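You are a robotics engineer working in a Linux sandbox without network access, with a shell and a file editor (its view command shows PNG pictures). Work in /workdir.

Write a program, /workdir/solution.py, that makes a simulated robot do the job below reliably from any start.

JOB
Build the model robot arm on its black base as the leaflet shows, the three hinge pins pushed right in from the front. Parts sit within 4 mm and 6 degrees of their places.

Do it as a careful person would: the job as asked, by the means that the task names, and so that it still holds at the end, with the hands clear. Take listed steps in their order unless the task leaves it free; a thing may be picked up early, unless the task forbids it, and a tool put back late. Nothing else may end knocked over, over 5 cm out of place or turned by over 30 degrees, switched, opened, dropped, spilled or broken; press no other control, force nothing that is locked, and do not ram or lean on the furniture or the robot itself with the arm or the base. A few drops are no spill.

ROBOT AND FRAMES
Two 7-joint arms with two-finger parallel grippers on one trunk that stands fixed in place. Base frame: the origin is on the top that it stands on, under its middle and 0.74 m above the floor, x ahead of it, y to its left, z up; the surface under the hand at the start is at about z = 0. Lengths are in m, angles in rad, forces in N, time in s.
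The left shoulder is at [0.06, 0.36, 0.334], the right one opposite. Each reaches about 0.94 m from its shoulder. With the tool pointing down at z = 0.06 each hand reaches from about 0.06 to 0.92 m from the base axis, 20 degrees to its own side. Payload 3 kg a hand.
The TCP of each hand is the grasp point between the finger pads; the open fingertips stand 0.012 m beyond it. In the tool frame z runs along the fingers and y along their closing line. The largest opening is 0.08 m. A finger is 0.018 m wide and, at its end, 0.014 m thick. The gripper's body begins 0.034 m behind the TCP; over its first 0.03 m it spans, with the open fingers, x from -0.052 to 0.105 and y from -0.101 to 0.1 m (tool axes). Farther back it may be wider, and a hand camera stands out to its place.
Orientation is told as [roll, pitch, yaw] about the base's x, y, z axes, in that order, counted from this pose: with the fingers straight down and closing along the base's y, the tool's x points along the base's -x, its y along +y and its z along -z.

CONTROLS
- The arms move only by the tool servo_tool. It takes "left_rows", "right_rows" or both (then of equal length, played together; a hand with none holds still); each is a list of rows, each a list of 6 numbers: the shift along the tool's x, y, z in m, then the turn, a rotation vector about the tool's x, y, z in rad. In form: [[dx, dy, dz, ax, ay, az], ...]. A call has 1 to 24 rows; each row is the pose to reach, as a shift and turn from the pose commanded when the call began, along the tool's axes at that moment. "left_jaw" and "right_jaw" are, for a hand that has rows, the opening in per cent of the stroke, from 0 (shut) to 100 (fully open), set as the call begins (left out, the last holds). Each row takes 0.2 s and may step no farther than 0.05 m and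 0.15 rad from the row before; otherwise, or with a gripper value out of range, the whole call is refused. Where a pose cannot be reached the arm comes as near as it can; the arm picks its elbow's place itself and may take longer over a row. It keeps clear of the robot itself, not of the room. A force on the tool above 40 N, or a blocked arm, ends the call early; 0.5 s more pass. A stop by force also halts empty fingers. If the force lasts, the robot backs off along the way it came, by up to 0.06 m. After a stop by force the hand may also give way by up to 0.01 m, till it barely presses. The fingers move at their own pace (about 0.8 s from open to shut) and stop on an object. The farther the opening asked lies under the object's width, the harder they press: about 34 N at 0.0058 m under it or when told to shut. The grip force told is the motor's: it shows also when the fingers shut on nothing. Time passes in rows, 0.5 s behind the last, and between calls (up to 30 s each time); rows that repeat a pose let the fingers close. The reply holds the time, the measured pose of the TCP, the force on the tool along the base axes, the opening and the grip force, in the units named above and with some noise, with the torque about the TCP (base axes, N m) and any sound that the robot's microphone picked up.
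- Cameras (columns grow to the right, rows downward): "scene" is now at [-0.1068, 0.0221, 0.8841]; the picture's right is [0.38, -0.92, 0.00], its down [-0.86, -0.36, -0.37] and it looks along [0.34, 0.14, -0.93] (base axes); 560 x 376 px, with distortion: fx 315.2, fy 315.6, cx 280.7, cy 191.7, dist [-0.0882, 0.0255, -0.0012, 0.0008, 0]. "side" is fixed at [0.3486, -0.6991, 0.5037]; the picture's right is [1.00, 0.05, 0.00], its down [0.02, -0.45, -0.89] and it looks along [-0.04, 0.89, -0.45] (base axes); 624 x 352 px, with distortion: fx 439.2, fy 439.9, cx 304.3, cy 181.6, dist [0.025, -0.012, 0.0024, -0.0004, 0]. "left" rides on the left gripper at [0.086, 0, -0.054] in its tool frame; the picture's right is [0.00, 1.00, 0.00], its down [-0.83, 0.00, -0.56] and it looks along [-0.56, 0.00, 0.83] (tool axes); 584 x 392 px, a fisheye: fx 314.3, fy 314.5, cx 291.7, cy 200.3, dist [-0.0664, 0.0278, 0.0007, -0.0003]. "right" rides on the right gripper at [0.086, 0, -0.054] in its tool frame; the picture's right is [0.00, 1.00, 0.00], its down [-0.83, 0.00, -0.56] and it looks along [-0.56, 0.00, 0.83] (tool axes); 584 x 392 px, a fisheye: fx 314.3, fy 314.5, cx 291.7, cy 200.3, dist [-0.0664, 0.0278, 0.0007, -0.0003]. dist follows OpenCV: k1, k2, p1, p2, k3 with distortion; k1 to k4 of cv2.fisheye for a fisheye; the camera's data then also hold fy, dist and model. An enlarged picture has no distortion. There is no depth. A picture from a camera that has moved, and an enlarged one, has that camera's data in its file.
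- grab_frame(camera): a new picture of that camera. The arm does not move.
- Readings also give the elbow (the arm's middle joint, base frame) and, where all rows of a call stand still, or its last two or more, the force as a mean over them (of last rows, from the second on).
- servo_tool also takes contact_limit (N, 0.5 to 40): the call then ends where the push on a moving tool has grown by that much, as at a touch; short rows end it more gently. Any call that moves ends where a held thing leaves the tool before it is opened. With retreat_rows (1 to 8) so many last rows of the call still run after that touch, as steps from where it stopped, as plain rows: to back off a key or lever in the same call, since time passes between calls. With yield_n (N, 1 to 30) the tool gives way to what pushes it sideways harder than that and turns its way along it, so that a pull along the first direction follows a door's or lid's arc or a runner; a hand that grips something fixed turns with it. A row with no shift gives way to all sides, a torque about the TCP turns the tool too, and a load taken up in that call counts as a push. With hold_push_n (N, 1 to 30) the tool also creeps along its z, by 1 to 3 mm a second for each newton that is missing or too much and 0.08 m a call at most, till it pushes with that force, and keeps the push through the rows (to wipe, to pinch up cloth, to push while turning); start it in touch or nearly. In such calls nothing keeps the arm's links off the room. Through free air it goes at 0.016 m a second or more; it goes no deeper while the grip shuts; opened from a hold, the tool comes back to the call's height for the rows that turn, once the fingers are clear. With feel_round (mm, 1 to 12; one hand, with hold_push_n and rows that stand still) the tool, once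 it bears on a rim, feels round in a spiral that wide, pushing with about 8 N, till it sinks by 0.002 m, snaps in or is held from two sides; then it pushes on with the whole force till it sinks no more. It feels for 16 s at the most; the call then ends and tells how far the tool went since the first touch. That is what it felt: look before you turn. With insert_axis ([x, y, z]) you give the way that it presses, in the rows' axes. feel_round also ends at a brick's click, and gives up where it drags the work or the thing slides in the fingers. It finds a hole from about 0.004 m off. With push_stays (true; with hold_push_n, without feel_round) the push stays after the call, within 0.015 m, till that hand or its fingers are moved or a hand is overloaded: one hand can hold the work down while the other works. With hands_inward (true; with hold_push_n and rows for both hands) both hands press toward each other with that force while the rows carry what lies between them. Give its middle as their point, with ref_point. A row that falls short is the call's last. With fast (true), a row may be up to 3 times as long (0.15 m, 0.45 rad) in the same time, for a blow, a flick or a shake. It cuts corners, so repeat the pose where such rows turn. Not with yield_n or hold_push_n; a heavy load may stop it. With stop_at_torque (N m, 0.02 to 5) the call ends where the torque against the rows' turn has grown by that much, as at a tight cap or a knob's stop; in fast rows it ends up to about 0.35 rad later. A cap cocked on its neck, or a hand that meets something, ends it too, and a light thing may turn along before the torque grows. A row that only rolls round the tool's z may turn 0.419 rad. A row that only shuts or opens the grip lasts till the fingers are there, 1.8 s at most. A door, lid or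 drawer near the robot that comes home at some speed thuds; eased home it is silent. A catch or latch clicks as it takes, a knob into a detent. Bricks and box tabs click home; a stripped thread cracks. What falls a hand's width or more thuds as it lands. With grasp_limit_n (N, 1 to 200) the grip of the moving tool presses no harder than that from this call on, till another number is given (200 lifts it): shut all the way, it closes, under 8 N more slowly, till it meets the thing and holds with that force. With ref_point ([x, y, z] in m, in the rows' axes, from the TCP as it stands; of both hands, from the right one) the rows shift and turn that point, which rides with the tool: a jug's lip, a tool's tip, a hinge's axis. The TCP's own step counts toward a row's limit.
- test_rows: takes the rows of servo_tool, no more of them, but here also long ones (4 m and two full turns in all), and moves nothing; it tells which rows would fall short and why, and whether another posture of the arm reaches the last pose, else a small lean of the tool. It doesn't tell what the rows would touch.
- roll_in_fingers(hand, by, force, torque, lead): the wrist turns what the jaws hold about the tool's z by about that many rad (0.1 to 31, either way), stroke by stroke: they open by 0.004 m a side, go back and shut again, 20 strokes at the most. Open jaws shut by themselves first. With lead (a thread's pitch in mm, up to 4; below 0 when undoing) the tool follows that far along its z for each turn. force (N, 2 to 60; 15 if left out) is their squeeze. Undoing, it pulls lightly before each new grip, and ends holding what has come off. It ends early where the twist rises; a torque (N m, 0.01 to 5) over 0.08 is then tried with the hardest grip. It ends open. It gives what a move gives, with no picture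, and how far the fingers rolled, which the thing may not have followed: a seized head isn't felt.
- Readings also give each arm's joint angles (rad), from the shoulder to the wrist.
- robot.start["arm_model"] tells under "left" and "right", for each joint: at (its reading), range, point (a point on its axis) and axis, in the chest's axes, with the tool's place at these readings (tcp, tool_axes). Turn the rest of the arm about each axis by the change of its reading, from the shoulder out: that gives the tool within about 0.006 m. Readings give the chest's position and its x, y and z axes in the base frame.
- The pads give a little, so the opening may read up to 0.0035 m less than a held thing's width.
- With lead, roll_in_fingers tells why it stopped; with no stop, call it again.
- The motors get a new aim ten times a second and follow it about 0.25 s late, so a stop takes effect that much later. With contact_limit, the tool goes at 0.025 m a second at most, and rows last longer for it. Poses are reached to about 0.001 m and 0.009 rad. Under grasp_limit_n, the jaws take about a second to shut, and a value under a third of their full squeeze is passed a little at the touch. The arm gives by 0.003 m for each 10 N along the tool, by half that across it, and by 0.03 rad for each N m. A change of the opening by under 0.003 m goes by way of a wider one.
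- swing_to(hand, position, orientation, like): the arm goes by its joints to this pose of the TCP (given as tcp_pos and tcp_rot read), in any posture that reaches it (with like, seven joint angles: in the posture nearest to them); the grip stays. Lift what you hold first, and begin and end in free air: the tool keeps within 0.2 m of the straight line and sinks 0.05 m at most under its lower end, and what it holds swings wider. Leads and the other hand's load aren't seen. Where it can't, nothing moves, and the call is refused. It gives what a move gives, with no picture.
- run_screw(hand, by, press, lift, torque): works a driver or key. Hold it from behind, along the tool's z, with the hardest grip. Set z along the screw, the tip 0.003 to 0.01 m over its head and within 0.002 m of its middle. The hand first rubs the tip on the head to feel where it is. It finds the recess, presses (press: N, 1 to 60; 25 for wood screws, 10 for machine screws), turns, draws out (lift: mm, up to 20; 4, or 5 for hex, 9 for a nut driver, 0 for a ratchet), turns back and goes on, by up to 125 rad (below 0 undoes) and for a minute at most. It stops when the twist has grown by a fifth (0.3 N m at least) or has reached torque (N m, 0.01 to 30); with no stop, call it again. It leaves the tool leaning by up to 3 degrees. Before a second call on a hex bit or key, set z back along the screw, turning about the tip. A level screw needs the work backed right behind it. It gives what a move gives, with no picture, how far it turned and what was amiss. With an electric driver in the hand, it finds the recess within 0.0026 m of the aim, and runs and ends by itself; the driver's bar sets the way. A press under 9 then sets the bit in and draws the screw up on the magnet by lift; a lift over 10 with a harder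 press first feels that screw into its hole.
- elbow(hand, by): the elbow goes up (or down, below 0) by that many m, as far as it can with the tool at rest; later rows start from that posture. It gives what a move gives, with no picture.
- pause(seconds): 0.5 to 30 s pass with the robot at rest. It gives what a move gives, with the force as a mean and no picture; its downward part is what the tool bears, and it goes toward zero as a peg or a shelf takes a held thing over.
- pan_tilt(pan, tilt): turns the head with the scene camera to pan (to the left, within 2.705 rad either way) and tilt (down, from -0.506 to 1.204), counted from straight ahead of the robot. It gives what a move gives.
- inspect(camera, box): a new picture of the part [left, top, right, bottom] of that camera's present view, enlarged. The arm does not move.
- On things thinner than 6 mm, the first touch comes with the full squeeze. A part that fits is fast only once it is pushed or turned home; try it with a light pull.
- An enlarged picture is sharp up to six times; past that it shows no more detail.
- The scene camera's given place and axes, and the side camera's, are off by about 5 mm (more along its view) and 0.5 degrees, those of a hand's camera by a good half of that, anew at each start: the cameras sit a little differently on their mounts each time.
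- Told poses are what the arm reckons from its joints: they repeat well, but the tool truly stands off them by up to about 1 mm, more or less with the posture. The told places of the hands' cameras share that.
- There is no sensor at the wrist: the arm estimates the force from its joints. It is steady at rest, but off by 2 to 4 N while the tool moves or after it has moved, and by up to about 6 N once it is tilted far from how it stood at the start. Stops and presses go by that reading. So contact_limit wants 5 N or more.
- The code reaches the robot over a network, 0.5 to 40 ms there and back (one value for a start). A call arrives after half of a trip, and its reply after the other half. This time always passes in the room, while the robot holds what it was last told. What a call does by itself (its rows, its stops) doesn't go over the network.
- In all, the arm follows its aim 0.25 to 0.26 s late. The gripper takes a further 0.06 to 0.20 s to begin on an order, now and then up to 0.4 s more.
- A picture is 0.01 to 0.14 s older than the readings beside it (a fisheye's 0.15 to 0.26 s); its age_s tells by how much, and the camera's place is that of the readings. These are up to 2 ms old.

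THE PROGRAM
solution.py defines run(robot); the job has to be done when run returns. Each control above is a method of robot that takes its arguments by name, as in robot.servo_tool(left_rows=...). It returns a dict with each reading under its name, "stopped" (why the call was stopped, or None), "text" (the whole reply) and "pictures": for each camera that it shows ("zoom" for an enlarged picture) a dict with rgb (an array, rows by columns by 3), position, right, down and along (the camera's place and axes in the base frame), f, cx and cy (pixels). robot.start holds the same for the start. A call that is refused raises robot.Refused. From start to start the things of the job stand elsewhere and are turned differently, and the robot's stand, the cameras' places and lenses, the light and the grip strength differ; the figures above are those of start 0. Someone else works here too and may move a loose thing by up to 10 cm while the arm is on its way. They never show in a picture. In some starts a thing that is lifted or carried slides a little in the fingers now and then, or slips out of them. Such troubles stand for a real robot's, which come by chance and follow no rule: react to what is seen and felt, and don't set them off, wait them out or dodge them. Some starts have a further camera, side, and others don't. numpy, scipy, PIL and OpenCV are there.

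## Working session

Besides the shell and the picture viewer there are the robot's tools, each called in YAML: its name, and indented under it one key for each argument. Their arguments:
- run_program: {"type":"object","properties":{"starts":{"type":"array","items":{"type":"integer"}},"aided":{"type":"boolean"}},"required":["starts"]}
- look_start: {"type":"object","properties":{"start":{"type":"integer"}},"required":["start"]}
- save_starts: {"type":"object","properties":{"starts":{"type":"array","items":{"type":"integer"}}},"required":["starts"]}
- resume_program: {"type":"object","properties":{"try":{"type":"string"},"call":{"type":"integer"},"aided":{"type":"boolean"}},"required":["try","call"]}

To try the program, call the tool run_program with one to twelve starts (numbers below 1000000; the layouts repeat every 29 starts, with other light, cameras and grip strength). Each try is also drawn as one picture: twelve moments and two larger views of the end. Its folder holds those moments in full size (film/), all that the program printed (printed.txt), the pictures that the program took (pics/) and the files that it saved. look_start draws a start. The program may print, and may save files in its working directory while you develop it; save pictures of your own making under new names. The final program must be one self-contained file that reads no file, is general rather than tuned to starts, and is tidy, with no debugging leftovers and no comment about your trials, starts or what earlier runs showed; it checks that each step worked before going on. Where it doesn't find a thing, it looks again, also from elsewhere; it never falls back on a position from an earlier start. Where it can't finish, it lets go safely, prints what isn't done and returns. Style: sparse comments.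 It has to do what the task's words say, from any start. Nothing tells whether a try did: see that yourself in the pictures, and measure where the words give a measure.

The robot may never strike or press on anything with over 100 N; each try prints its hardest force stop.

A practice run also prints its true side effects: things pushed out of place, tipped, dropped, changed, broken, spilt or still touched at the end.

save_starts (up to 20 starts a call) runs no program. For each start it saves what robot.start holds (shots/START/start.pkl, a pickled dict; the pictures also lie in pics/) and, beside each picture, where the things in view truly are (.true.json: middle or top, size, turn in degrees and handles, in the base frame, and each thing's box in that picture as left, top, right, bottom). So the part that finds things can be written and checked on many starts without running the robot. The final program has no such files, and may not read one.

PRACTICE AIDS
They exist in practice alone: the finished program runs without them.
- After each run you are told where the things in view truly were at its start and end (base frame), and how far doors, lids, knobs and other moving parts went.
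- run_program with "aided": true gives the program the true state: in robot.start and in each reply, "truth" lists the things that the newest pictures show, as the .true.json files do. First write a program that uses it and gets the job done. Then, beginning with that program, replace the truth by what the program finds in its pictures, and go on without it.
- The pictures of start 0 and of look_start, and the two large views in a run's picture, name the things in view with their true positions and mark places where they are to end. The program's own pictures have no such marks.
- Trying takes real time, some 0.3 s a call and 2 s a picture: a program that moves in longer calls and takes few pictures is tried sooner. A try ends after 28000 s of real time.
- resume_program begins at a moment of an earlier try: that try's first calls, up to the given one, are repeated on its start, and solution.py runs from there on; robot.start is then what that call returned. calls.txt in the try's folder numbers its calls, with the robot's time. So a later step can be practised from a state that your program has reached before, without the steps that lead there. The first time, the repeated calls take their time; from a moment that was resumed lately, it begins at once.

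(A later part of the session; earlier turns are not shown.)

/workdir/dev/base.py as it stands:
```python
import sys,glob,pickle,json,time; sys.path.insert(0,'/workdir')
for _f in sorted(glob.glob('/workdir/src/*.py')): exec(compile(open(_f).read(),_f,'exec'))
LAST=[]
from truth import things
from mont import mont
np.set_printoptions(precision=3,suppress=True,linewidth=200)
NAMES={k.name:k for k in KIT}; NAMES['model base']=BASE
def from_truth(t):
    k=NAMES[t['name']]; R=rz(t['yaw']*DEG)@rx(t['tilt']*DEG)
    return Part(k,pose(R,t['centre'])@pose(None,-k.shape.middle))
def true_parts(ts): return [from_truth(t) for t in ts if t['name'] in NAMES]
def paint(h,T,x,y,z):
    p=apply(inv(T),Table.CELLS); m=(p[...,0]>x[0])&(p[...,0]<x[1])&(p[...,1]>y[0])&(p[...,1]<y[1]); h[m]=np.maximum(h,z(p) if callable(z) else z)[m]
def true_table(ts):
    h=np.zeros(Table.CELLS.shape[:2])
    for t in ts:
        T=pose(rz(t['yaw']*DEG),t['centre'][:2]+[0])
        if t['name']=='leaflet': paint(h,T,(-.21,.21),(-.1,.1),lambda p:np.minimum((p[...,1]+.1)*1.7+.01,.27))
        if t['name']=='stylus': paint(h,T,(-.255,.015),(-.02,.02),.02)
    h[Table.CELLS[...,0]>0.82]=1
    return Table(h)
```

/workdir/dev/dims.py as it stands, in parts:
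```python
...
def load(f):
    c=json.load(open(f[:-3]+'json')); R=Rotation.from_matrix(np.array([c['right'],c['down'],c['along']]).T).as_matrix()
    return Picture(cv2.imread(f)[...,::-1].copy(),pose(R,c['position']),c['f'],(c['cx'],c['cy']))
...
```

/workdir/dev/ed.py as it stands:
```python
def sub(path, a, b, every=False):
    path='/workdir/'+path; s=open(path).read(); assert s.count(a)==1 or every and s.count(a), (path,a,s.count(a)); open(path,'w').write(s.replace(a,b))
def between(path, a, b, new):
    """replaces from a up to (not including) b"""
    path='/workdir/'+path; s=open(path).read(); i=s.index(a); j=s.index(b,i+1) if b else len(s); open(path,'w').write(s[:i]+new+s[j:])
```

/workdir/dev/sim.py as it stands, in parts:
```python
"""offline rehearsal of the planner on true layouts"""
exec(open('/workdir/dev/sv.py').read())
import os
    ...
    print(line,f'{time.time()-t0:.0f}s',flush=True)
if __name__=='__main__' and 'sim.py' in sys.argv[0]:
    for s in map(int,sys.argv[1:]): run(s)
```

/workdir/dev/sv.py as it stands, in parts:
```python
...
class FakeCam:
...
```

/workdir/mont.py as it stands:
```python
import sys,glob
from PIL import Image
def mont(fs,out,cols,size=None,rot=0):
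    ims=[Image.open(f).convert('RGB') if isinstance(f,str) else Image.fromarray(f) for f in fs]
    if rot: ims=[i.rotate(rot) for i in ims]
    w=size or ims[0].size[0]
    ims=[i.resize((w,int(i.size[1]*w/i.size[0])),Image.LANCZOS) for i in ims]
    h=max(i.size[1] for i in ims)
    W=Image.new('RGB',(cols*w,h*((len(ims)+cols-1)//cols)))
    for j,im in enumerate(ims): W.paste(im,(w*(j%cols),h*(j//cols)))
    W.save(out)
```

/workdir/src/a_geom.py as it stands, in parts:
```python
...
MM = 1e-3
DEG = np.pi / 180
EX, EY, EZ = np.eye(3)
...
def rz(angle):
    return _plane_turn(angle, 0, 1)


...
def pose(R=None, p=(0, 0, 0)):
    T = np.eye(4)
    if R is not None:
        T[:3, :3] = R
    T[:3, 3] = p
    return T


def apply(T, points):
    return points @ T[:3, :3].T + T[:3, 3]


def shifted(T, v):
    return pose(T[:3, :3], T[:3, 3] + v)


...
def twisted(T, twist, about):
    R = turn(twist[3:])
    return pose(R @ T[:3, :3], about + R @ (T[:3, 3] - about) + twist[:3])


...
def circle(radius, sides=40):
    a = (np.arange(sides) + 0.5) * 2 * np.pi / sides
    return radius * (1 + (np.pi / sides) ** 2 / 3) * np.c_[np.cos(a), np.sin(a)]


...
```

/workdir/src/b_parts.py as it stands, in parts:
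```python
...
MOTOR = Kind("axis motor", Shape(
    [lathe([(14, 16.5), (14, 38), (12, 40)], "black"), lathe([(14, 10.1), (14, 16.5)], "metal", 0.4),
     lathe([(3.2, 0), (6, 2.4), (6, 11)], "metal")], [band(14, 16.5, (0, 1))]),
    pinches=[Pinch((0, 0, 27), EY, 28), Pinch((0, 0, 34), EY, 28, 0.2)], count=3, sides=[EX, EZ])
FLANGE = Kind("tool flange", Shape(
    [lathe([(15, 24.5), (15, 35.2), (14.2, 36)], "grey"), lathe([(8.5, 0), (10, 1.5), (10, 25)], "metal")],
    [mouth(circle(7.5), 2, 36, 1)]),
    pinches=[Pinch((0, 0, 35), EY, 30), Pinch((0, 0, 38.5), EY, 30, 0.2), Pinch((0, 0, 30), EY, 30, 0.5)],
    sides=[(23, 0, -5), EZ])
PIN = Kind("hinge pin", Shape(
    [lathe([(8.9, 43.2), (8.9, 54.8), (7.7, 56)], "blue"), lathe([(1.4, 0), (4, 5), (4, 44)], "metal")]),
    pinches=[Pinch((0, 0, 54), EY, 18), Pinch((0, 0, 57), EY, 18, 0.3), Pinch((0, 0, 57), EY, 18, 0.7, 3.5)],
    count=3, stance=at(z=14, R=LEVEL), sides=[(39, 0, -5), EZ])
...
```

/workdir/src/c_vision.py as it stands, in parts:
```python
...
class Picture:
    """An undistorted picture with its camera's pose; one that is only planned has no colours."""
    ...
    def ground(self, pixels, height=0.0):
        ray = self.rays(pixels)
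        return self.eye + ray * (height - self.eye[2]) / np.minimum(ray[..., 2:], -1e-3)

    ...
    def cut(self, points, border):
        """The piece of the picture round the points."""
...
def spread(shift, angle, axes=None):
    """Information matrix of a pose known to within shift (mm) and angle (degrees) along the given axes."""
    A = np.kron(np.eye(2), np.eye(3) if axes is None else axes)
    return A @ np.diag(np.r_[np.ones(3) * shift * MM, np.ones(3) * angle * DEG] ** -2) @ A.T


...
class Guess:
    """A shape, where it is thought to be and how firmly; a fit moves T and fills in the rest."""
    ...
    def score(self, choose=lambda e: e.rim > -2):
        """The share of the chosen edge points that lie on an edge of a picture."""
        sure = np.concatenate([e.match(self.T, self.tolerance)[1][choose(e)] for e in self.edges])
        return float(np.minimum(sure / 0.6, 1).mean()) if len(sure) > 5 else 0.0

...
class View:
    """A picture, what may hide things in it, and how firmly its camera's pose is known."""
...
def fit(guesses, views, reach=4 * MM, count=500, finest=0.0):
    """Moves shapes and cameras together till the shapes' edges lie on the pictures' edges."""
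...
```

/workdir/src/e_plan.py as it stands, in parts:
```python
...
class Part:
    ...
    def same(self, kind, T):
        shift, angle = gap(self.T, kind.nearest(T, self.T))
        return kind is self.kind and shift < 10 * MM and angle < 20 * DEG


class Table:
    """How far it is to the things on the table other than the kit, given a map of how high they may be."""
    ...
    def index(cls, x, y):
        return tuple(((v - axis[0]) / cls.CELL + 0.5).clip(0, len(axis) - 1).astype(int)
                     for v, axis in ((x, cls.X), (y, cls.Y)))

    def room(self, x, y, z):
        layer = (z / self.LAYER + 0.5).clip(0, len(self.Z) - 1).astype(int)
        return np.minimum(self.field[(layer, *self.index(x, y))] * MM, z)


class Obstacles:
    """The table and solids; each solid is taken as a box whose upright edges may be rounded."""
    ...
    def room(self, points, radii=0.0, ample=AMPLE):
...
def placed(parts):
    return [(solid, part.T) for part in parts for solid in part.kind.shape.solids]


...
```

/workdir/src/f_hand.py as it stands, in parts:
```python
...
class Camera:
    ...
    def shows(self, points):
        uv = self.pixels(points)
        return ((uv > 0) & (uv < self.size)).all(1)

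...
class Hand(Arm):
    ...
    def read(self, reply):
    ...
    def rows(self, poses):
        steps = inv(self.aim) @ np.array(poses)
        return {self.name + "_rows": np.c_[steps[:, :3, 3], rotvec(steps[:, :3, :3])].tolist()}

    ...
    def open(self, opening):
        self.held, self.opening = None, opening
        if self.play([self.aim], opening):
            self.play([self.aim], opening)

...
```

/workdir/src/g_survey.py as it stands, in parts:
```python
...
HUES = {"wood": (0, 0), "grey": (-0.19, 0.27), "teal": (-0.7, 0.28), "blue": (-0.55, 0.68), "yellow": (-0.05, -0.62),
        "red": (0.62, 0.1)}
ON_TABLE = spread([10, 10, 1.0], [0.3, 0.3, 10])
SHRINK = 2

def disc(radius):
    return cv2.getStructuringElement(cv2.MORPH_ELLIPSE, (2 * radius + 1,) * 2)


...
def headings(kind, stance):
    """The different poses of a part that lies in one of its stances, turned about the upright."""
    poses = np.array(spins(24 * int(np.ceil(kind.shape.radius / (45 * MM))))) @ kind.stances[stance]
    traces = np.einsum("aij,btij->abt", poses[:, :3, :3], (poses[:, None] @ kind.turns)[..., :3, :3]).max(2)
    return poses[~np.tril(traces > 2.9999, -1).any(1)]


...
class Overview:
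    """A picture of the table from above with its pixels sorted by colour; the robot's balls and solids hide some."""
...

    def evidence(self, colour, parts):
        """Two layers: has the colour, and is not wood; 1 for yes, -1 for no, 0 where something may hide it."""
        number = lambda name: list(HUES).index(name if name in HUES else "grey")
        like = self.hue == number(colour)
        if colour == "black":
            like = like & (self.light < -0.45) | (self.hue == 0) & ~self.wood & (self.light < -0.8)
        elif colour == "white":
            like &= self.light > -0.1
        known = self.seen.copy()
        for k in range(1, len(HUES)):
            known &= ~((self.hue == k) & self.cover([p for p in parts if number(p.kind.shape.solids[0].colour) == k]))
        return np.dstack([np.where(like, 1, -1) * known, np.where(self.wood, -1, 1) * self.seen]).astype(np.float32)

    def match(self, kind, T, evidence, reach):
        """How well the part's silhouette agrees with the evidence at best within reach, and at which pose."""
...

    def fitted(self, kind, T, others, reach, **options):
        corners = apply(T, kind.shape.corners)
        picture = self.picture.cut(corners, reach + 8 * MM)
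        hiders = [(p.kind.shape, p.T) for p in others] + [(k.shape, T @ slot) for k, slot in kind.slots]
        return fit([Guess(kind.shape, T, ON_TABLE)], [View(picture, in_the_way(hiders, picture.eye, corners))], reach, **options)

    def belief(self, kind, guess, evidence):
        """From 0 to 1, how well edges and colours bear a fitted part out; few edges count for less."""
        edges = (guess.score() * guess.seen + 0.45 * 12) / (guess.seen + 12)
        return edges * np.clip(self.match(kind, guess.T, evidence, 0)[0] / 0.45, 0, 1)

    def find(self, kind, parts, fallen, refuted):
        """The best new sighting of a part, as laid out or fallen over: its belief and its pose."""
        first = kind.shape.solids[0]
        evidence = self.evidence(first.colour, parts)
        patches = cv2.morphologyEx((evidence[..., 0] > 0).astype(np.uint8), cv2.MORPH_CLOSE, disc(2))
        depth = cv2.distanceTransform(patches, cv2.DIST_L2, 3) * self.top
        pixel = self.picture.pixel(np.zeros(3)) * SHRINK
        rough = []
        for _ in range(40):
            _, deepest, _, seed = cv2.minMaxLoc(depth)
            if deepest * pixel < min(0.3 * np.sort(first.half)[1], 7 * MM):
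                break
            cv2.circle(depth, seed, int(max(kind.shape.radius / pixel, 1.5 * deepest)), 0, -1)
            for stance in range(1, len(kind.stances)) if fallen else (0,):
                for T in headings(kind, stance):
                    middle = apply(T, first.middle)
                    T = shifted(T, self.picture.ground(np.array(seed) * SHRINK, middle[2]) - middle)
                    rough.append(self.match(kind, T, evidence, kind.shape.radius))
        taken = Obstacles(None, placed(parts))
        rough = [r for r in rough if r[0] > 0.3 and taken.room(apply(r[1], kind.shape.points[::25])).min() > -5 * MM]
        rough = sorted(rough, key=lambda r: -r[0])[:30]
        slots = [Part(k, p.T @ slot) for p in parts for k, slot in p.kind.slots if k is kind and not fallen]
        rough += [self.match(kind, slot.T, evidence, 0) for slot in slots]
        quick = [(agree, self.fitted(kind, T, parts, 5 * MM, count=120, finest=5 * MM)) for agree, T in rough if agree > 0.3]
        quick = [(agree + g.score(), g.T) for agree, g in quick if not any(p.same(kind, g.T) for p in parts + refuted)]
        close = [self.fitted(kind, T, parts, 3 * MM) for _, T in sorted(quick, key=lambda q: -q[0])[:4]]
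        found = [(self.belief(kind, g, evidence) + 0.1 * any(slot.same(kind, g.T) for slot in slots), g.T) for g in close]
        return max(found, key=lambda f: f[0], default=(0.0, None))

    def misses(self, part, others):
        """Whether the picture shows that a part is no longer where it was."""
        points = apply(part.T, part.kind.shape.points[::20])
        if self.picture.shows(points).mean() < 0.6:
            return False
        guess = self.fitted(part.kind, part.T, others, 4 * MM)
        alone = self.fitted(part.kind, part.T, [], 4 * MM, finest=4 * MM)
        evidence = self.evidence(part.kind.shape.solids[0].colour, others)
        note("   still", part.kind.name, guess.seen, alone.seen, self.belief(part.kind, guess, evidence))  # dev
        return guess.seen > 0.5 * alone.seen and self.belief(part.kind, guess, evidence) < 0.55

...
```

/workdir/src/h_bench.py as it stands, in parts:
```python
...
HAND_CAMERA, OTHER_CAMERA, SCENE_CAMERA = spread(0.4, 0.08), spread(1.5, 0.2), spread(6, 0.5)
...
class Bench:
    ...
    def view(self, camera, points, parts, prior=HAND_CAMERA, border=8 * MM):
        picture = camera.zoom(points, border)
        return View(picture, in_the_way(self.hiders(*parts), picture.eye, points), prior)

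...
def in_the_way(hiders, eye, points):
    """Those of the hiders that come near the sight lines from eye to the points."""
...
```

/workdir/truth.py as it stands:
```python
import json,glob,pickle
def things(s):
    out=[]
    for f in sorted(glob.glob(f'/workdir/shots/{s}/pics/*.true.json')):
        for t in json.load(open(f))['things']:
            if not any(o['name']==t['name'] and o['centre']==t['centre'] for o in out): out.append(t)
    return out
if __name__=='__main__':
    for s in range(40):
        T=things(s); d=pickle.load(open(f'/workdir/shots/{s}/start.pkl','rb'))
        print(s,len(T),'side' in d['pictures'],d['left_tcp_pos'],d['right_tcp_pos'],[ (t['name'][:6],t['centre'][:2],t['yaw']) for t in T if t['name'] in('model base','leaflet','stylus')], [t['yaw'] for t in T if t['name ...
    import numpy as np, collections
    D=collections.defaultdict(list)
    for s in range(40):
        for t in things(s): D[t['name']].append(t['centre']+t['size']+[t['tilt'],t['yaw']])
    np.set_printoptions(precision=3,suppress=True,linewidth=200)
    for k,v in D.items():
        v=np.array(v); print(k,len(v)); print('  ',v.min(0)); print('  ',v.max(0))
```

```bash
cd /workdir && cat src/c_vision.py; cat dev/sv.py | head -40
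```

```text
# ---------------------------------------------------------------- pictures and edge fitting

class Picture:
    """An undistorted picture with its camera's pose; one that is only planned has no colours."""

    def __init__(self, rgb, T, f, centre):
        self.rgb, self.T, self.f, self.centre = rgb, T, f, np.asarray(centre, float)
        self.size = np.array(rgb.shape[1::-1])
        self.levels, self.blind = {}, None

    @property
    def eye(self):
        return self.T[:3, 3]

    @property
    def matrix(self):
        return np.array([[self.f, 0, self.centre[0]], [0, self.f, self.centre[1]], [0, 0, 1]]) @ self.T[:3, :3].T

    def project(self, points):
        v = (points - self.eye) @ self.T[:3, :3]
        return self.f * v[..., :2] / np.maximum(v[..., 2:], 1e-3) + self.centre

    def rays(self, pixels):
        v = (np.asarray(pixels, float) - self.centre) / self.f
        return np.concatenate([v, np.ones_like(v[..., :1])], -1) @ self.T[:3, :3].T

    def ground(self, pixels, height=0.0):
        ray = self.rays(pixels)
        return self.eye + ray * (height - self.eye[2]) / np.minimum(ray[..., 2:], -1e-3)

    def shows(self, points, border=3):
        uv = self.project(points)
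        inside = ((uv > border) & (uv < self.size - 1 - border)).all(-1)
        if self.blind is not None:
            inside[inside] = ~self.blind[tuple(uv[inside].astype(int).T[::-1])]
        return inside

    def cut(self, points, border):
        """The piece of the picture round the points."""
        uv, border = self.project(points), border / self.pixel(points.mean(0))
        (left, top), (right, bottom) = low, _ = np.clip([uv.min(0) - border, uv.max(0) + border], [(0, 0), (8, 8)],
                                                        [self.size - 8, self.size]).astype(int)
        piece = Picture(self.rgb[top:bottom, left:right], self.T, self.f, self.centre - low)
        piece.blind = self.blind[top:bottom, left:right]
        return piece

    def pixel(self, point):
        return (point - self.eye) @ self.T[:3, 2] / self.f

    def gradients(self, blur):
        if blur not in self.levels:
            smooth = cv2.GaussianBlur(self.rgb.astype(np.float32), (0, 0), blur)
            gx, gy = (cv2.Sobel(smooth, cv2.CV_32F, a, 1 - a, scale=blur / 3.2) for a in (1, 0))
            floor = np.percentile(norm(gx[::5, ::5], axis=2), 40)
            self.levels[blur] = gx, gy, 1.0 + 1.5 * floor
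        return self.levels[blur]


def sample(image, uv):
    uv = np.asarray(uv, np.float32)
    return cv2.remap(image, uv[..., 0], uv[..., 1], cv2.INTER_LINEAR, borderMode=cv2.BORDER_REPLICATE)


class Edges:
    """A shape's visible edge points in one picture, each with the picture's edges found across it."""

    def __init__(self, picture, shape, T, reach, hiders=(), count=500):
        self.picture = picture
        self.pixel = picture.pixel(apply(T, shape.middle))
        spacing = max(3 * self.pixel, shape.radius * 16 / count)
        local, tangent, outward, rim = shape.outline(apply(inv(T), picture.eye), spacing)
        points = apply(T, local)
        seen = picture.shows(points)
        for other, place in hiders:
            seen[seen] = ~other.hides(apply(inv(place), points[seen]), apply(inv(place), picture.eye))
        along = picture.project(points + MM * tangent @ T[:3, :3].T) - picture.project(points)
        seen &= norm(along, axis=1) > 0.25 * MM / self.pixel
        self.local, self.rim, points, along = local[seen], rim[seen], points[seen], unit(along[seen])
        self.uv, self.normal = picture.project(points), along[:, ::-1] * [1, -1]
        self.side = np.sign(dot(picture.project(points + MM * outward[seen] @ T[:3, :3].T) - self.uv, self.normal))
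        self.found, self.weight = np.zeros((len(points), 1)), np.ones((len(points), 1))
        if len(points) and picture.rgb.size:
            self.search(along, max(reach / self.pixel, 4.0))

    def search(self, along, reach):
        blur = 1.0 if reach < 12 else 1.6 if reach < 30 else 2.6
        gx, gy, floor = self.picture.gradients(blur)
        step = 0.8 * blur
        offsets = np.arange(-int(reach / step) - 1, int(reach / step) + 2) * step
        line = self.uv[:, None] + offsets[:, None] * self.normal[:, None]
        gx, gy = (sum(sample(g, line + k * blur * along[:, None]) for k in (-1.5, 0, 1.5)) / 3 for g in (gx, gy))
        nx, ny = self.normal.T[:, :, None, None].astype(np.float32)
        across = norm(gx * nx + gy * ny, axis=2)
        clean = np.maximum(across - 1.5 * norm(gx * ny - gy * nx, axis=2) - 0.5 * floor, 0)
        a, b, c = across[:, :-2], across[:, 1:-1], across[:, 2:]
        strength = np.where((b > a) & (b >= c), clean[:, 1:-1], 0)
        place = offsets[1:-1] + step * 0.5 * (c - a) / np.maximum(2 * b - a - c, 1e-6)
        best = np.argsort(-strength, axis=1)[:, :5]
        strength, self.found = np.take_along_axis(strength, best, 1), np.take_along_axis(place, best, 1)
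        self.weight = strength / (strength + 2 * floor) * (0.4 + 0.6 * strength / (strength.max(1, keepdims=True) + 1e-6))

    def match(self, T, sigma):
        """Offset in m from each point to its likely edge, and how sure that is."""
        now = dot(self.picture.project(apply(T, self.local)) - self.uv, self.normal)
        miss = (self.found - now[:, None]) * self.pixel
        weight = self.weight * np.exp(-0.5 * (miss / max(sigma, 1.1 * self.pixel)) ** 2)
        total = weight.sum(1)
        return (weight * miss).sum(1) / (total + 1e-9), total / (total + 0.15)

    def slopes(self, T, about):
        points = apply(T, self.local)
        R = self.picture.T[:3, :3]
        v = (points - self.picture.eye) @ R
        g = np.c_[self.normal, -dot(self.normal, v[:, :2]) / v[:, 2]] @ R.T * (self.picture.f * self.pixel / v[:, 2:])
        return np.c_[g, np.cross(points - about, g)]


def spread(shift, angle, axes=None):
    """Information matrix of a pose known to within shift (mm) and angle (degrees) along the given axes."""
    A = np.kron(np.eye(2), np.eye(3) if axes is None else axes)
    return A @ np.diag(np.r_[np.ones(3) * shift * MM, np.ones(3) * angle * DEG] ** -2) @ A.T


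FIXED = spread(0.001, 0.0001)


def lever(offset):
    """Turns a twist about one point into the same twist about a point that far away."""
    A = np.eye(6)
    A[:3, 3:] = np.cross(offset, np.eye(3))
    return A


class Guess:
    """A shape, where it is thought to be and how firmly; a fit moves T and fills in the rest."""

    def __init__(self, shape, T, prior, about=None):
        self.shape, self.T, self.start, self.prior = shape, T, T, prior
        self.about = apply(T, shape.middle) if about is None else about
        self.edges, self.info, self.tolerance = [], np.zeros((6, 6)), MM

    @property
    def seen(self):
        return sum(len(e.local) for e in self.edges)

    def score(self, choose=lambda e: e.rim > -2):
        """The share of the chosen edge points that lie on an edge of a picture."""
        sure = np.concatenate([e.match(self.T, self.tolerance)[1][choose(e)] for e in self.edges])
        return float(np.minimum(sure / 0.6, 1).mean()) if len(sure) > 5 else 0.0

    def support(self):
        return (self.score() - 0.6) * self.seen

    def refuted(self, least=0.6):
        return self.seen > 30 and self.score() < least


class View:
    """A picture, what may hide things in it, and how firmly its camera's pose is known."""

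    def __init__(self, picture, hiders=(), prior=FIXED):
        self.picture, self.hiders, self.prior = copy.copy(picture), list(hiders), prior
        self.start, self.about = picture.T, picture.eye


def trace(guesses, views, reach, count):
    for guess in guesses:
        others = [(g.shape, g.T) for g in guesses if g is not guess]
        guess.edges = [Edges(v.picture, guess.shape, guess.T, reach, v.hiders + others, count) for v in views]


def fit(guesses, views, reach=4 * MM, count=500, finest=0.0):
    """Moves shapes and cameras together till the shapes' edges lie on the pictures' edges."""
    while True:
        trace(guesses, views, reach, count)
        pixel = min(e.pixel for guess in guesses for e in guess.edges)
        for sigma in np.geomspace(reach / 2, reach / 5, 5):
            moves = np.linalg.solve(*equations(guesses, views, sigma)).reshape(-1, 6)
            for guess, move in zip(guesses, moves):
                guess.T = twisted(guess.T, move, guess.about)
            for view, move in zip(views, moves[len(guesses):]):
                view.picture.T = twisted(view.picture.T, move, view.about)
        if reach <= max(4.5 * pixel, finest):
            break
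        reach /= 2.2
    for guess in guesses:
        guess.tolerance = max(0.3 * MM, 1.1 * pixel, finest / 3)
    return guesses[0]


def refit(guesses, views, alternatives, least):
    """Fits shapes and cameras together; a shape that scores under its least is tried from its alternative starts."""

    def jointly(starts):
        fresh = [Guess(g.shape, T, g.prior, g.about) for g, T in zip(guesses, starts)]
        cameras = [View(v.picture, v.hiders, v.prior) for v in views]
        fit(fresh, cameras, 5 * MM)
        LAST[:] = fresh, cameras  # dev
        return fresh

    def alone(guess, starts):
        fixed = [View(v.picture, v.hiders + [(g.shape, g.T) for g in found if g is not guess]) for v in views]
        tries = [fit([Guess(guess.shape, T, guess.prior, guess.about)], fixed, 5 * MM, 300) for T in [guess.start, *starts]]
        best = max(tries, key=Guess.support)
        note("    starts", [(round(g.score(), 2), g.seen) for g in tries[:1] + [best]], tries.index(best))  # dev
        return best.T if best.support() > tries[0].support() + 0.03 * tries[0].seen + 3 else guess.start

    found = jointly([guess.T for guess in guesses])
    starts = [alone(g, others) if g.refuted(bar) else g.start for g, others, bar in zip(found, alternatives, least)]
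    return found if all(T is g.start for T, g in zip(starts, found)) else jointly(starts)


def equations(guesses, views, sigma):
    """The normal equations for small moves of all shapes and cameras."""
    n = len(guesses)
    info = block_diag(*[x.prior for x in guesses + views])
    pull = -info @ np.concatenate([twist_to(g.start, g.T, g.about) for g in guesses]
                                  + [twist_to(v.start, v.picture.T, v.about) for v in views])
    for i, guess in enumerate(guesses):
        guess.info = np.zeros((6, 6))
        for k, (view, e) in enumerate(zip(views, guess.edges)):
            miss, sure = e.match(guess.T, sigma)
            J = e.slopes(guess.T, guess.about)
            # neighbouring points err alike, so many of them count for little more than a few
            weight = sure * 25 / max(len(miss), 100) / max(0.15 * MM, 0.6 * e.pixel, 0.3 * sigma) ** 2
            # one picture tells little of how far away a shape is, as its size and its edges are not known exactly
            sight = guess.about - view.about
            slack = np.c_[J[:, :3] @ sight * 0.004, e.side * max(0.15 * MM, 0.3 * e.pixel)]
            J = np.c_[J, -J @ lever(sight), miss, slack]
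            H = (J * weight[:, None]).T @ J
            H = H[:13, :13] - H[:13, 13:] @ np.linalg.solve(H[13:, 13:] + np.eye(2), H[13:, :13])
            both = np.r_[6 * i:6 * i + 6, 6 * (n + k):6 * (n + k) + 6]
            guess.info += H[:6, :6]
            info[np.ix_(both, both)] += H[:12, :12]
            pull[both] += H[:12, 12]
    return info, pull
exec(open('/workdir/dev/base.py').read())
def survey(s):
    d=pickle.load(open(sorted(glob.glob(f'/workdir/runs/02[23]_start{s}/survey.pkl'))[-1],'rb')); out=[]
    for p in d['pics']:
        rgb=cv2.imdecode(p['rgb'],1); P=Picture(rgb,p['T'],p['f'],p['centre']); P.blind=np.unpackbits(p['blind'])[:rgb.shape[0]*rgb.shape[1]].reshape(rgb.shape[:2])>0
        P.name,P.q=p['name'],p['q']; out.append(P)
    return d['start'],out
def note(*a):
    if VERB: print(*[f"{x:.2f}" if isinstance(x,(float,np.floating)) else x for x in a])
VERB=0
class FakeCam:
    def __init__(s,name,T): s.name,s.told,s.fix=name,T,np.eye(4)
def overview(st,P):
    arms=[Arm(st,n) for n in('left','right')]; balls=[np.array(MAST)[:-7]*MM]; solids=[]
    for a,q in zip(arms,P.q):
        own=a.name==P.name
        balls.append(a.filled(q,hand_balls(.08,a.side)[:0 if own else None],0))
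        if own: solids=[apply(a.tool(q),s.corners) for s in hand_shape(.08).solids]
    return Overview(FakeCam(P.name,P.T),P,np.vstack(balls),solids)
def err(part,truth):
    c=[t for t in truth if t.kind is part.kind]
    if not c: return 0,0
    t=min(c,key=lambda t:np.linalg.norm(t.middle-part.middle))
    return np.linalg.norm(t.middle-part.middle)*1e3,gap(part.kind.nearest(part.T,t.T),t.T)[1]/DEG
def map_image(h,parts):
    im=cv2.applyColorMap((np.sqrt(np.minimum(h,.5)/.5)*255).astype(np.uint8),cv2.COLORMAP_TURBO)
    for so,T in placed(parts): fill(im,np.c_[Table.index(*apply(T,so.corners).T[:2])][:,::-1].astype(float),(255,255,255))
    return im[::-1,::-1]
```

```bash
cd /workdir && cat dev/base.py | head -30; cat > dev/crop.py <<'E'
"""crop.py RUN N x y [half_mm] ... : the sights of a survey round a place"""
import sys,pickle,cv2,numpy as np
def crops(run,n,x,y,half=90,px=300):
    d=pickle.load(open(f'/workdir/runs/{run}/survey{n}.pkl','rb')); out=[]
    for p in d['pics']:
        rgb=cv2.imdecode(p['rgb'],1); T=p['T']; v=(np.array([x,y,0.015])-T[:3,3])@T[:3,:3]; uv=p['f']*v[:2]/v[2]+p['centre']
        bl=np.unpackbits(p['blind'])[:rgb.shape[0]*rgb.shape[1]].reshape(rgb.shape[:2])>0
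        if not(0<uv[0]<rgb.shape[1] and 0<uv[1]<rgb.shape[0]) or rgb[int(uv[1]),int(uv[0])].sum()==0: continue
        rgb=rgb.copy(); rgb[bl]=rgb[bl]//2
        k=px/(2*half/0.8); M=np.float32([[k,0,px/2-k*uv[0]],[0,k,px/2-k*uv[1]]])
        im=cv2.warpAffine(rgb,M,(px,px),flags=cv2.INTER_CUBIC)[...,::-1].copy(); cv2.putText(im,p['name']+' %.2f %.2f'%tuple(T[:2,3]),(3,12),0,.4,(0,0,255)); out.append(im)
    return out
if __name__=='__main__':
    a=sys.argv[1:]; rows=[]
    while a:
        r=crops(a[0],a[1],float(a[2]),float(a[3]))[:5]; a=a[4:]
        rows.append(np.hstack(r+[np.zeros_like(r[0])]*(5-len(r))))
    cv2.imwrite('/tmp/crop.png',np.vstack(rows))
E
python dev/crop.py 034_start68 2 .34 -.28 034_start1 2 .29 -.1 034_start5 4 .4 -.2 034_start68 1 .474 -.171
```

```text
import sys,glob,pickle,json,time; sys.path.insert(0,'/workdir')
for _f in sorted(glob.glob('/workdir/src/*.py')): exec(compile(open(_f).read(),_f,'exec'))
LAST=[]
from truth import things
from mont import mont
np.set_printoptions(precision=3,suppress=True,linewidth=200)
NAMES={k.name:k for k in KIT}; NAMES['model base']=BASE
def from_truth(t):
    k=NAMES[t['name']]; R=rz(t['yaw']*DEG)@rx(t['tilt']*DEG)
    return Part(k,pose(R,t['centre'])@pose(None,-k.shape.middle))
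def true_parts(ts): return [from_truth(t) for t in ts if t['name'] in NAMES]
def paint(h,T,x,y,z):
    p=apply(inv(T),Table.CELLS); m=(p[...,0]>x[0])&(p[...,0]<x[1])&(p[...,1]>y[0])&(p[...,1]<y[1]); h[m]=np.maximum(h,z(p) if callable(z) else z)[m]
def true_table(ts):
    h=np.zeros(Table.CELLS.shape[:2])
    for t in ts:
        T=pose(rz(t['yaw']*DEG),t['centre'][:2]+[0])
        if t['name']=='leaflet': paint(h,T,(-.21,.21),(-.1,.1),lambda p:np.minimum((p[...,1]+.1)*1.7+.01,.27))
        if t['name']=='stylus': paint(h,T,(-.255,.015),(-.02,.02),.02)
    h[Table.CELLS[...,0]>0.82]=1
    return Table(h)
```

View /tmp/crop.png

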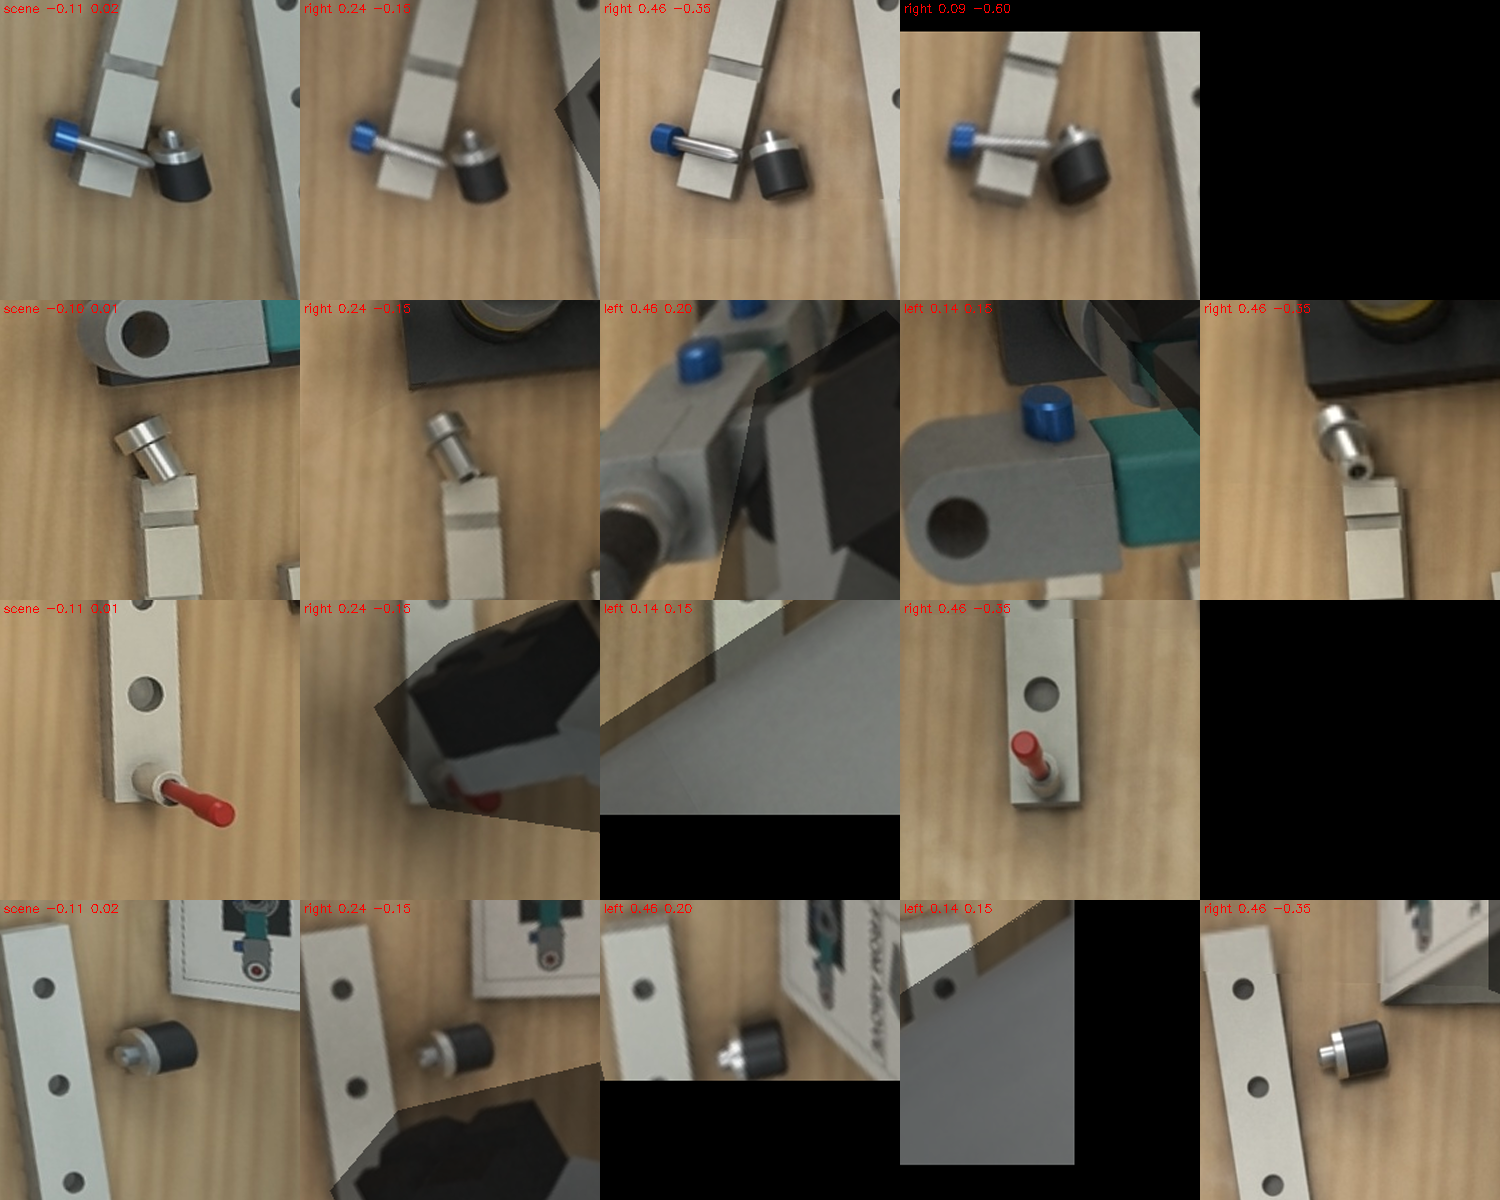

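```bash
cd /workdir && export OMP_NUM_THREADS=1 OPENBLAS_NUM_THREADS=1 && for s in 1 2 4 5 16 17; do cp runs/034_start$s/map.pkl dev/map$s.pkl; done; cat >> dev/sv.py <<'E'
def sights_of(run,n):
    d=pickle.load(open(f'/workdir/runs/{run}/survey{n}.pkl','rb')); out=[]
    for p in d['pics']:
        rgb=cv2.imdecode(p['rgb'],1); P=Picture(rgb.astype(np.float32),p['T'],p['f'],p['centre']); P.blind=np.unpackbits(p['blind'])[:rgb.shape[0]*rgb.shape[1]].reshape(rgb.shape[:2])>0
        out.append(Overview(FakeCam(p['name'],P.T),P,[],[]))
    return out,[Part(NAMES[k],T) for k,T in d['parts']]
E
cat > /tmp/t1.py <<'E'
exec(open('/workdir/dev/sv.py').read())
S,P=sights_of('034_start1',2)
for s in S:
    for fallen in (0,1):
        t=time.time(); b,T=s.find(FLANGE,P,fallen,[])
        print(s.camera.name,fallen,round(b,2),None if T is None else (apply(T,FLANGE.shape.middle),T[:3,2]),round(time.time()-t,1))
E
python /tmp/t1.py; cat runs/03[04]_start*/log.txt | grep " spot " | awk '{print $3}' | sort -n | awk '{a[NR]=$1} END{print NR; for(i=1;i<=25;i++) printf "%s ",a[i]; print a[int(NR*.1)],a[int(NR*.5)]}'; cat runs/03[04]_start*/log.txt | grep " found " | awk '{for(i=1;i<=NF;i++) if($i ~ /^\[/){print $(i-1); break}}' | sort -n | uniq | head -30 | tr '\n' ' '
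```

```text
scene 0 0.41 (array([ 0.323, -0.658,  0.018]), array([-0.001,  0.001,  1.   ])) 0.1
scene 1 0.39 (array([ 0.313, -0.661,  0.013]), array([0.837, 0.506, 0.211])) 0.5
left 0 0.0 None 0.0
left 1 0.0 None 0.0
right 0 0.31 (array([ 0.531, -0.014,  0.018]), array([-0.001, -0.   ,  1.   ])) 0.1
right 1 0.4 (array([ 0.277, -0.099,  0.013]), array([0.903, 0.377, 0.205])) 0.3
left 0 0.28 (array([ 0.509, -0.145,  0.018]), array([-0.004,  0.   ,  1.   ])) 0.0
left 1 0.49 (array([ 0.486, -0.165,  0.013]), array([ 0.937, -0.274,  0.215])) 0.2
left 0 0.0 None 0.0
left 1 0.0 None 0.0
right 0 0.4 (array([ 0.487, -0.291,  0.018]), array([-0.001, -0.001,  1.   ])) 0.1
right 1 0.42 (array([ 0.226, -0.674,  0.018]), array([-0.   ,  0.003, -1.   ])) 0.7
left 0 0.0 None 0.0
left 1 0.0 None 0.0
right 0 0.36 (array([ 0.252, -0.736,  0.018]), array([0., 0., 1.])) 0.1
right 1 0.48 (array([ 0.224, -0.702,  0.013]), array([0.949, 0.23 , 0.216])) 0.4
567
0.161 0.168 0.330 0.629 0.633 0.676 0.735 0.759 0.851 0.889 0.893 0.899 0.905 0.907 0.908 0.909 0.910 0.910 0.911 0.912 0.914 0.915 0.915 0.917 0.919 0.934 0.973
0.603 0.605 0.606 0.607 0.609 0.613 0.616 0.624 0.626 0.645 0.738 0.749 0.753 0.756 0.763 0.765 0.771 0.774 0.779 0.781 0.783 0.789 0.794 0.795 0.799 0.800 0.803 0.806 0.807 0.808 
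```

```bash
cd /workdir && export OMP_NUM_THREADS=1 OPENBLAS_NUM_THREADS=1 && python - <<'E'
exec(open('dev/ed.py').read())
between('src/g_survey.py','    def find(self, kind, parts, fallen, refuted):','    def misses(self, part, others):','''    def leads(self, kind, stances, evidence):
        """Rough sightings of a part that lies in one of these stances, the best first."""
        first = kind.shape.solids[0]
        patches = cv2.morphologyEx((evidence[..., 0] > 0).astype(np.uint8), cv2.MORPH_CLOSE, disc(2))
        depth = cv2.distanceTransform(patches, cv2.DIST_L2, 3) * self.top
        pixel, rough = self.picture.pixel(np.zeros(3)) * SHRINK, []
        for _ in range(40):
            _, deepest, _, seed = cv2.minMaxLoc(depth)
            if deepest * pixel < min(0.3 * np.sort(first.half)[1], 7 * MM):
                break
            cv2.circle(depth, seed, int(max(kind.shape.radius / pixel, 1.5 * deepest)), 0, -1)
            for T in (T for stance in stances for T in headings(kind, stance)):
                middle = apply(T, first.middle)
                T = shifted(T, self.picture.ground(np.array(seed) * SHRINK, middle[2]) - middle)
                rough.append(self.match(kind, T, evidence, kind.shape.radius))
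        return sorted((lead for lead in rough if lead[0] > 0.3), key=lambda lead: -lead[0])

    def find(self, kind, parts, fallen, refuted):
        """The best new sighting of a part, as laid out or fallen over: its belief and its pose."""
        evidence, taken = self.evidence(kind, parts), Obstacles(None, placed(parts))
        rough = self.leads(kind, range(1, len(kind.stances)) if fallen else (0,), evidence)
        rough = [r for r in rough if taken.room(apply(r[1], kind.shape.points[::25])).min() > -5 * MM][:30]
        slots = [Part(k, p.T @ slot) for p in parts for k, slot in p.kind.slots if k is kind and not fallen]
        rough += [self.match(kind, slot.T, evidence, 0) for slot in slots]
        quick = [(agree, self.fitted(kind, T, parts, 5 * MM, count=120, finest=5 * MM)) for agree, T in rough if agree > 0.3]
        quick = [(agree + g.score(), g.T) for agree, g in quick if not any(p.same(kind, g.T) for p in parts + refuted)]
        close = [self.fitted(kind, T, parts, 3 * MM) for _, T in sorted(quick, key=lambda q: -q[0])[:4]]
        found = [(self.belief(kind, g, evidence) + 0.1 * any(slot.same(kind, g.T) for slot in slots), g.T) for g in close]
        return max(found, key=lambda f: f[0], default=(0.0, None))

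''')
sub('src/g_survey.py','''    def evidence(self, colour, parts):
        """Two layers: has the colour, and is not wood; 1 for yes, -1 for no, 0 where something may hide it."""
        number = lambda name: list(HUES).index(name if name in HUES else "grey")
        like = self.hue == number(colour)
''','''    def evidence(self, kind, parts):
        """Two layers: has the part's colour, and is not wood; 1 for yes, -1 for no, 0 where something may hide it."""
        colour = kind.shape.solids[0].colour
        like = self.hue == hue_number(colour)
''')
sub('src/g_survey.py','if number(p.kind.shape.solids[0].colour) == k]','if hue_number(p.kind.shape.solids[0].colour) == k]')
sub('src/g_survey.py','self.evidence(part.kind.shape.solids[0].colour, others)','self.evidence(part.kind, others)')
sub('src/g_survey.py','def disc(radius):','''def hue_number(colour):
    return list(HUES).index(colour if colour in HUES else "grey")


def disc(radius):''')
sub('src/g_survey.py','''    def fitted(self, kind, T, others, reach, **options):
        corners = apply(T, kind.shape.corners)
        picture = self.picture.cut(corners, reach + 8 * MM)
        hiders = [(p.kind.shape, p.T) for p in others] + [(k.shape, T @ slot) for k, slot in kind.slots]
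        return fit([Guess(kind.shape, T, ON_TABLE)], [View(picture, in_the_way(hiders, picture.eye, corners))], reach, **options)
''','''    def view(self, kind, T, others, border):
        corners = apply(T, kind.shape.corners)
        hiders = [(p.kind.shape, p.T) for p in others] + [(k.shape, T @ slot) for k, slot in kind.slots]
        return View(self.picture.cut(corners, border), in_the_way(hiders, self.picture.eye, corners))

    def fitted(self, kind, T, others, reach, **options):
        return fit([Guess(kind.shape, T, ON_TABLE)], [self.view(kind, T, others, reach + 8 * MM)], reach, **options)
''')
E
cat > /tmp/t2.py <<'E'
exec(open('/workdir/dev/sv.py').read())
PROPPED=spread(8,20)
PROPS=[np.zeros(6)]+[np.r_[0,0,6*MM,25*DEG*rz(a*np.pi/2)@EX] for a in range(4)]+[np.r_[0,0,15*MM,0,0,0]]
def propped(kind,S,P,table):
    leads=[]
    for s in S:
        ev=s.evidence(kind,P)
        L=[(a,Part(kind,T)) for a,T in s.leads(kind,range(len(kind.stances)),ev)]
        leads+=[(a,p,s) for a,p in L if table.room(*p.middle[:,None])[0]>0][:6]
    out=[]
    for a,p,s in sorted(leads,key=lambda l:-l[0])[:24]:
        SS=[s for s in S if s.picture.shows(p.corners).mean()>.7]
        if not SS: continue
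        views=[s.view(kind,p.T,P,25*MM) for s in SS]
        tries=[fit([Guess(kind.shape,twisted(p.T,tw,p.middle),PROPPED)],views,9*MM,120,4*MM) for tw in PROPS]
        g=max(tries,key=Guess.support)
        g=fit([Guess(kind.shape,g.T,PROPPED)],[View(v.picture,v.hiders,OTHER_CAMERA) for v in views],4*MM,300)
        ag=[s.match(kind,g.T,s.evidence(kind,P),0)[0] for s in SS]
        out.append((g.score(),g.seen,len(SS),a,apply(g.T,kind.shape.middle),g.T[:3,2],np.array(ag),p.middle,s.camera.name))
    for o in sorted(out,key=lambda o:-o[0])[:8]: print('%.2f %d %d %.2f'%o[:4],*o[4:])
for run,n,kind in (('034_start1',2,FLANGE),('034_start68',2,PIN),('034_start68',2,MOTOR)):
    S,P=sights_of(run,n); table=Table(pickle.load(open(f'/workdir/runs/{run}/map.pkl','rb'))[0])
    if run!='034_start1': P=[p for p in P if not(p.kind is kind and p.middle[2]<.03 and p.middle[1]<-.2)]
    t=time.time(); propped(kind,S,P,table); print(time.time()-t)
E
python /tmp/t2.py
```

```text
0.43 376 5 0.71 [ 0.274 -0.101  0.018] [0.873 0.387 0.295] [0.478 0.363 0.151 0.2   0.494] [ 0.274 -0.095  0.013] right
0.43 384 4 0.67 [ 0.281 -0.112  0.016] [0.752 0.567 0.336] [0.276 0.29  0.2   0.357] [ 0.28  -0.103  0.013] scene
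0.42 363 4 0.60 [ 0.283 -0.109  0.021] [0.906 0.391 0.163] [0.347 0.522 0.2   0.459] [ 0.282 -0.103  0.013] right
0.42 363 4 0.60 [ 0.283 -0.109  0.021] [0.906 0.391 0.163] [0.347 0.522 0.2   0.459] [ 0.282 -0.103  0.013] right
0.42 131 1 0.72 [ 0.327 -0.692  0.033] [ 0.891 -0.233 -0.389] [0.727] [ 0.322 -0.703  0.013] right
0.42 131 1 0.73 [ 0.327 -0.692  0.033] [ 0.891 -0.233 -0.389] [0.727] [ 0.322 -0.703  0.013] right
0.41 338 4 0.73 [ 0.298 -0.088  0.023] [-0.825 -0.551 -0.127] [0.615 0.701 0.222 0.683] [ 0.296 -0.089  0.013] right
0.40 528 4 0.56 [ 0.485 -0.157  0.017] [ 0.913 -0.312  0.265] [ 0.522  0.441  0.19  -0.089] [ 0.489 -0.163  0.013] left
4.137171506881714
0.74 317 4 0.59 [ 0.31  -0.277  0.016] [-0.949  0.198 -0.246] [0.449 0.46  0.472 0.401] [ 0.318 -0.275  0.007] scene
0.50 304 4 0.59 [ 0.297 -0.273  0.026] [-0.514  0.038 -0.857] [0.003 0.068 0.26  0.008] [ 0.299 -0.276  0.028] scene
0.49 216 4 0.61 [ 0.307 -0.261  0.009] [-0.529 -0.849 -0.   ] [0.467 0.296 0.261 0.203] [ 0.306 -0.257  0.007] scene
0.47 230 4 0.61 [ 0.305 -0.259  0.012] [-0.505 -0.862  0.039] [0.46  0.296 0.274 0.308] [ 0.305 -0.255  0.014] scene
0.44 224 4 0.59 [ 0.307 -0.259  0.016] [-0.55  -0.835  0.017] [0.453 0.327 0.372 0.318] [ 0.308 -0.258  0.014] scene
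0.38 366 4 0.60 [ 0.292 -0.503  0.017] [-0.101  0.939  0.327] [0.2   0.138 0.295 0.423] [ 0.293 -0.5    0.014] right
0.33 242 3 0.63 [ 0.281 -0.527  0.019] [-0.471  0.388  0.792] [ 0.116  0.585 -0.089] [ 0.286 -0.52   0.014] right
0.33 242 3 0.62 [ 0.281 -0.527  0.019] [-0.471  0.388  0.792] [ 0.116  0.585 -0.089] [ 0.286 -0.52   0.014] right
4.5303120613098145
0.70 491 4 0.78 [ 0.355 -0.287  0.017] [ 0.256 -0.966  0.019] [0.601 0.591 0.733 0.676] [ 0.355 -0.286  0.014] right
0.70 491 4 0.77 [ 0.355 -0.287  0.017] [ 0.256 -0.966  0.019] [0.601 0.591 0.733 0.676] [ 0.355 -0.286  0.014] right
0.69 490 4 0.62 [ 0.355 -0.287  0.017] [ 0.26  -0.965  0.022] [0.602 0.577 0.73  0.679] [ 0.36  -0.286  0.014] scene
0.69 497 4 0.76 [ 0.355 -0.287  0.017] [ 0.262 -0.965  0.017] [0.596 0.573 0.727 0.671] [ 0.357 -0.287  0.014] right
0.69 497 4 0.76 [ 0.355 -0.287  0.017] [ 0.262 -0.965  0.017] [0.596 0.573 0.727 0.671] [ 0.357 -0.287  0.014] right
0.69 485 4 0.73 [ 0.355 -0.287  0.017] [ 0.262 -0.965  0.022] [0.588 0.589 0.724 0.67 ] [ 0.353 -0.286  0.014] scene
0.68 486 4 0.82 [ 0.355 -0.287  0.018] [ 0.264 -0.964  0.024] [0.577 0.582 0.737 0.644] [ 0.351 -0.287  0.014] right
0.68 493 4 0.64 [ 0.355 -0.286  0.017] [ 0.257 -0.966  0.012] [0.601 0.573 0.734 0.665] [ 0.357 -0.285  0.014] right
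5.878570556640625
```

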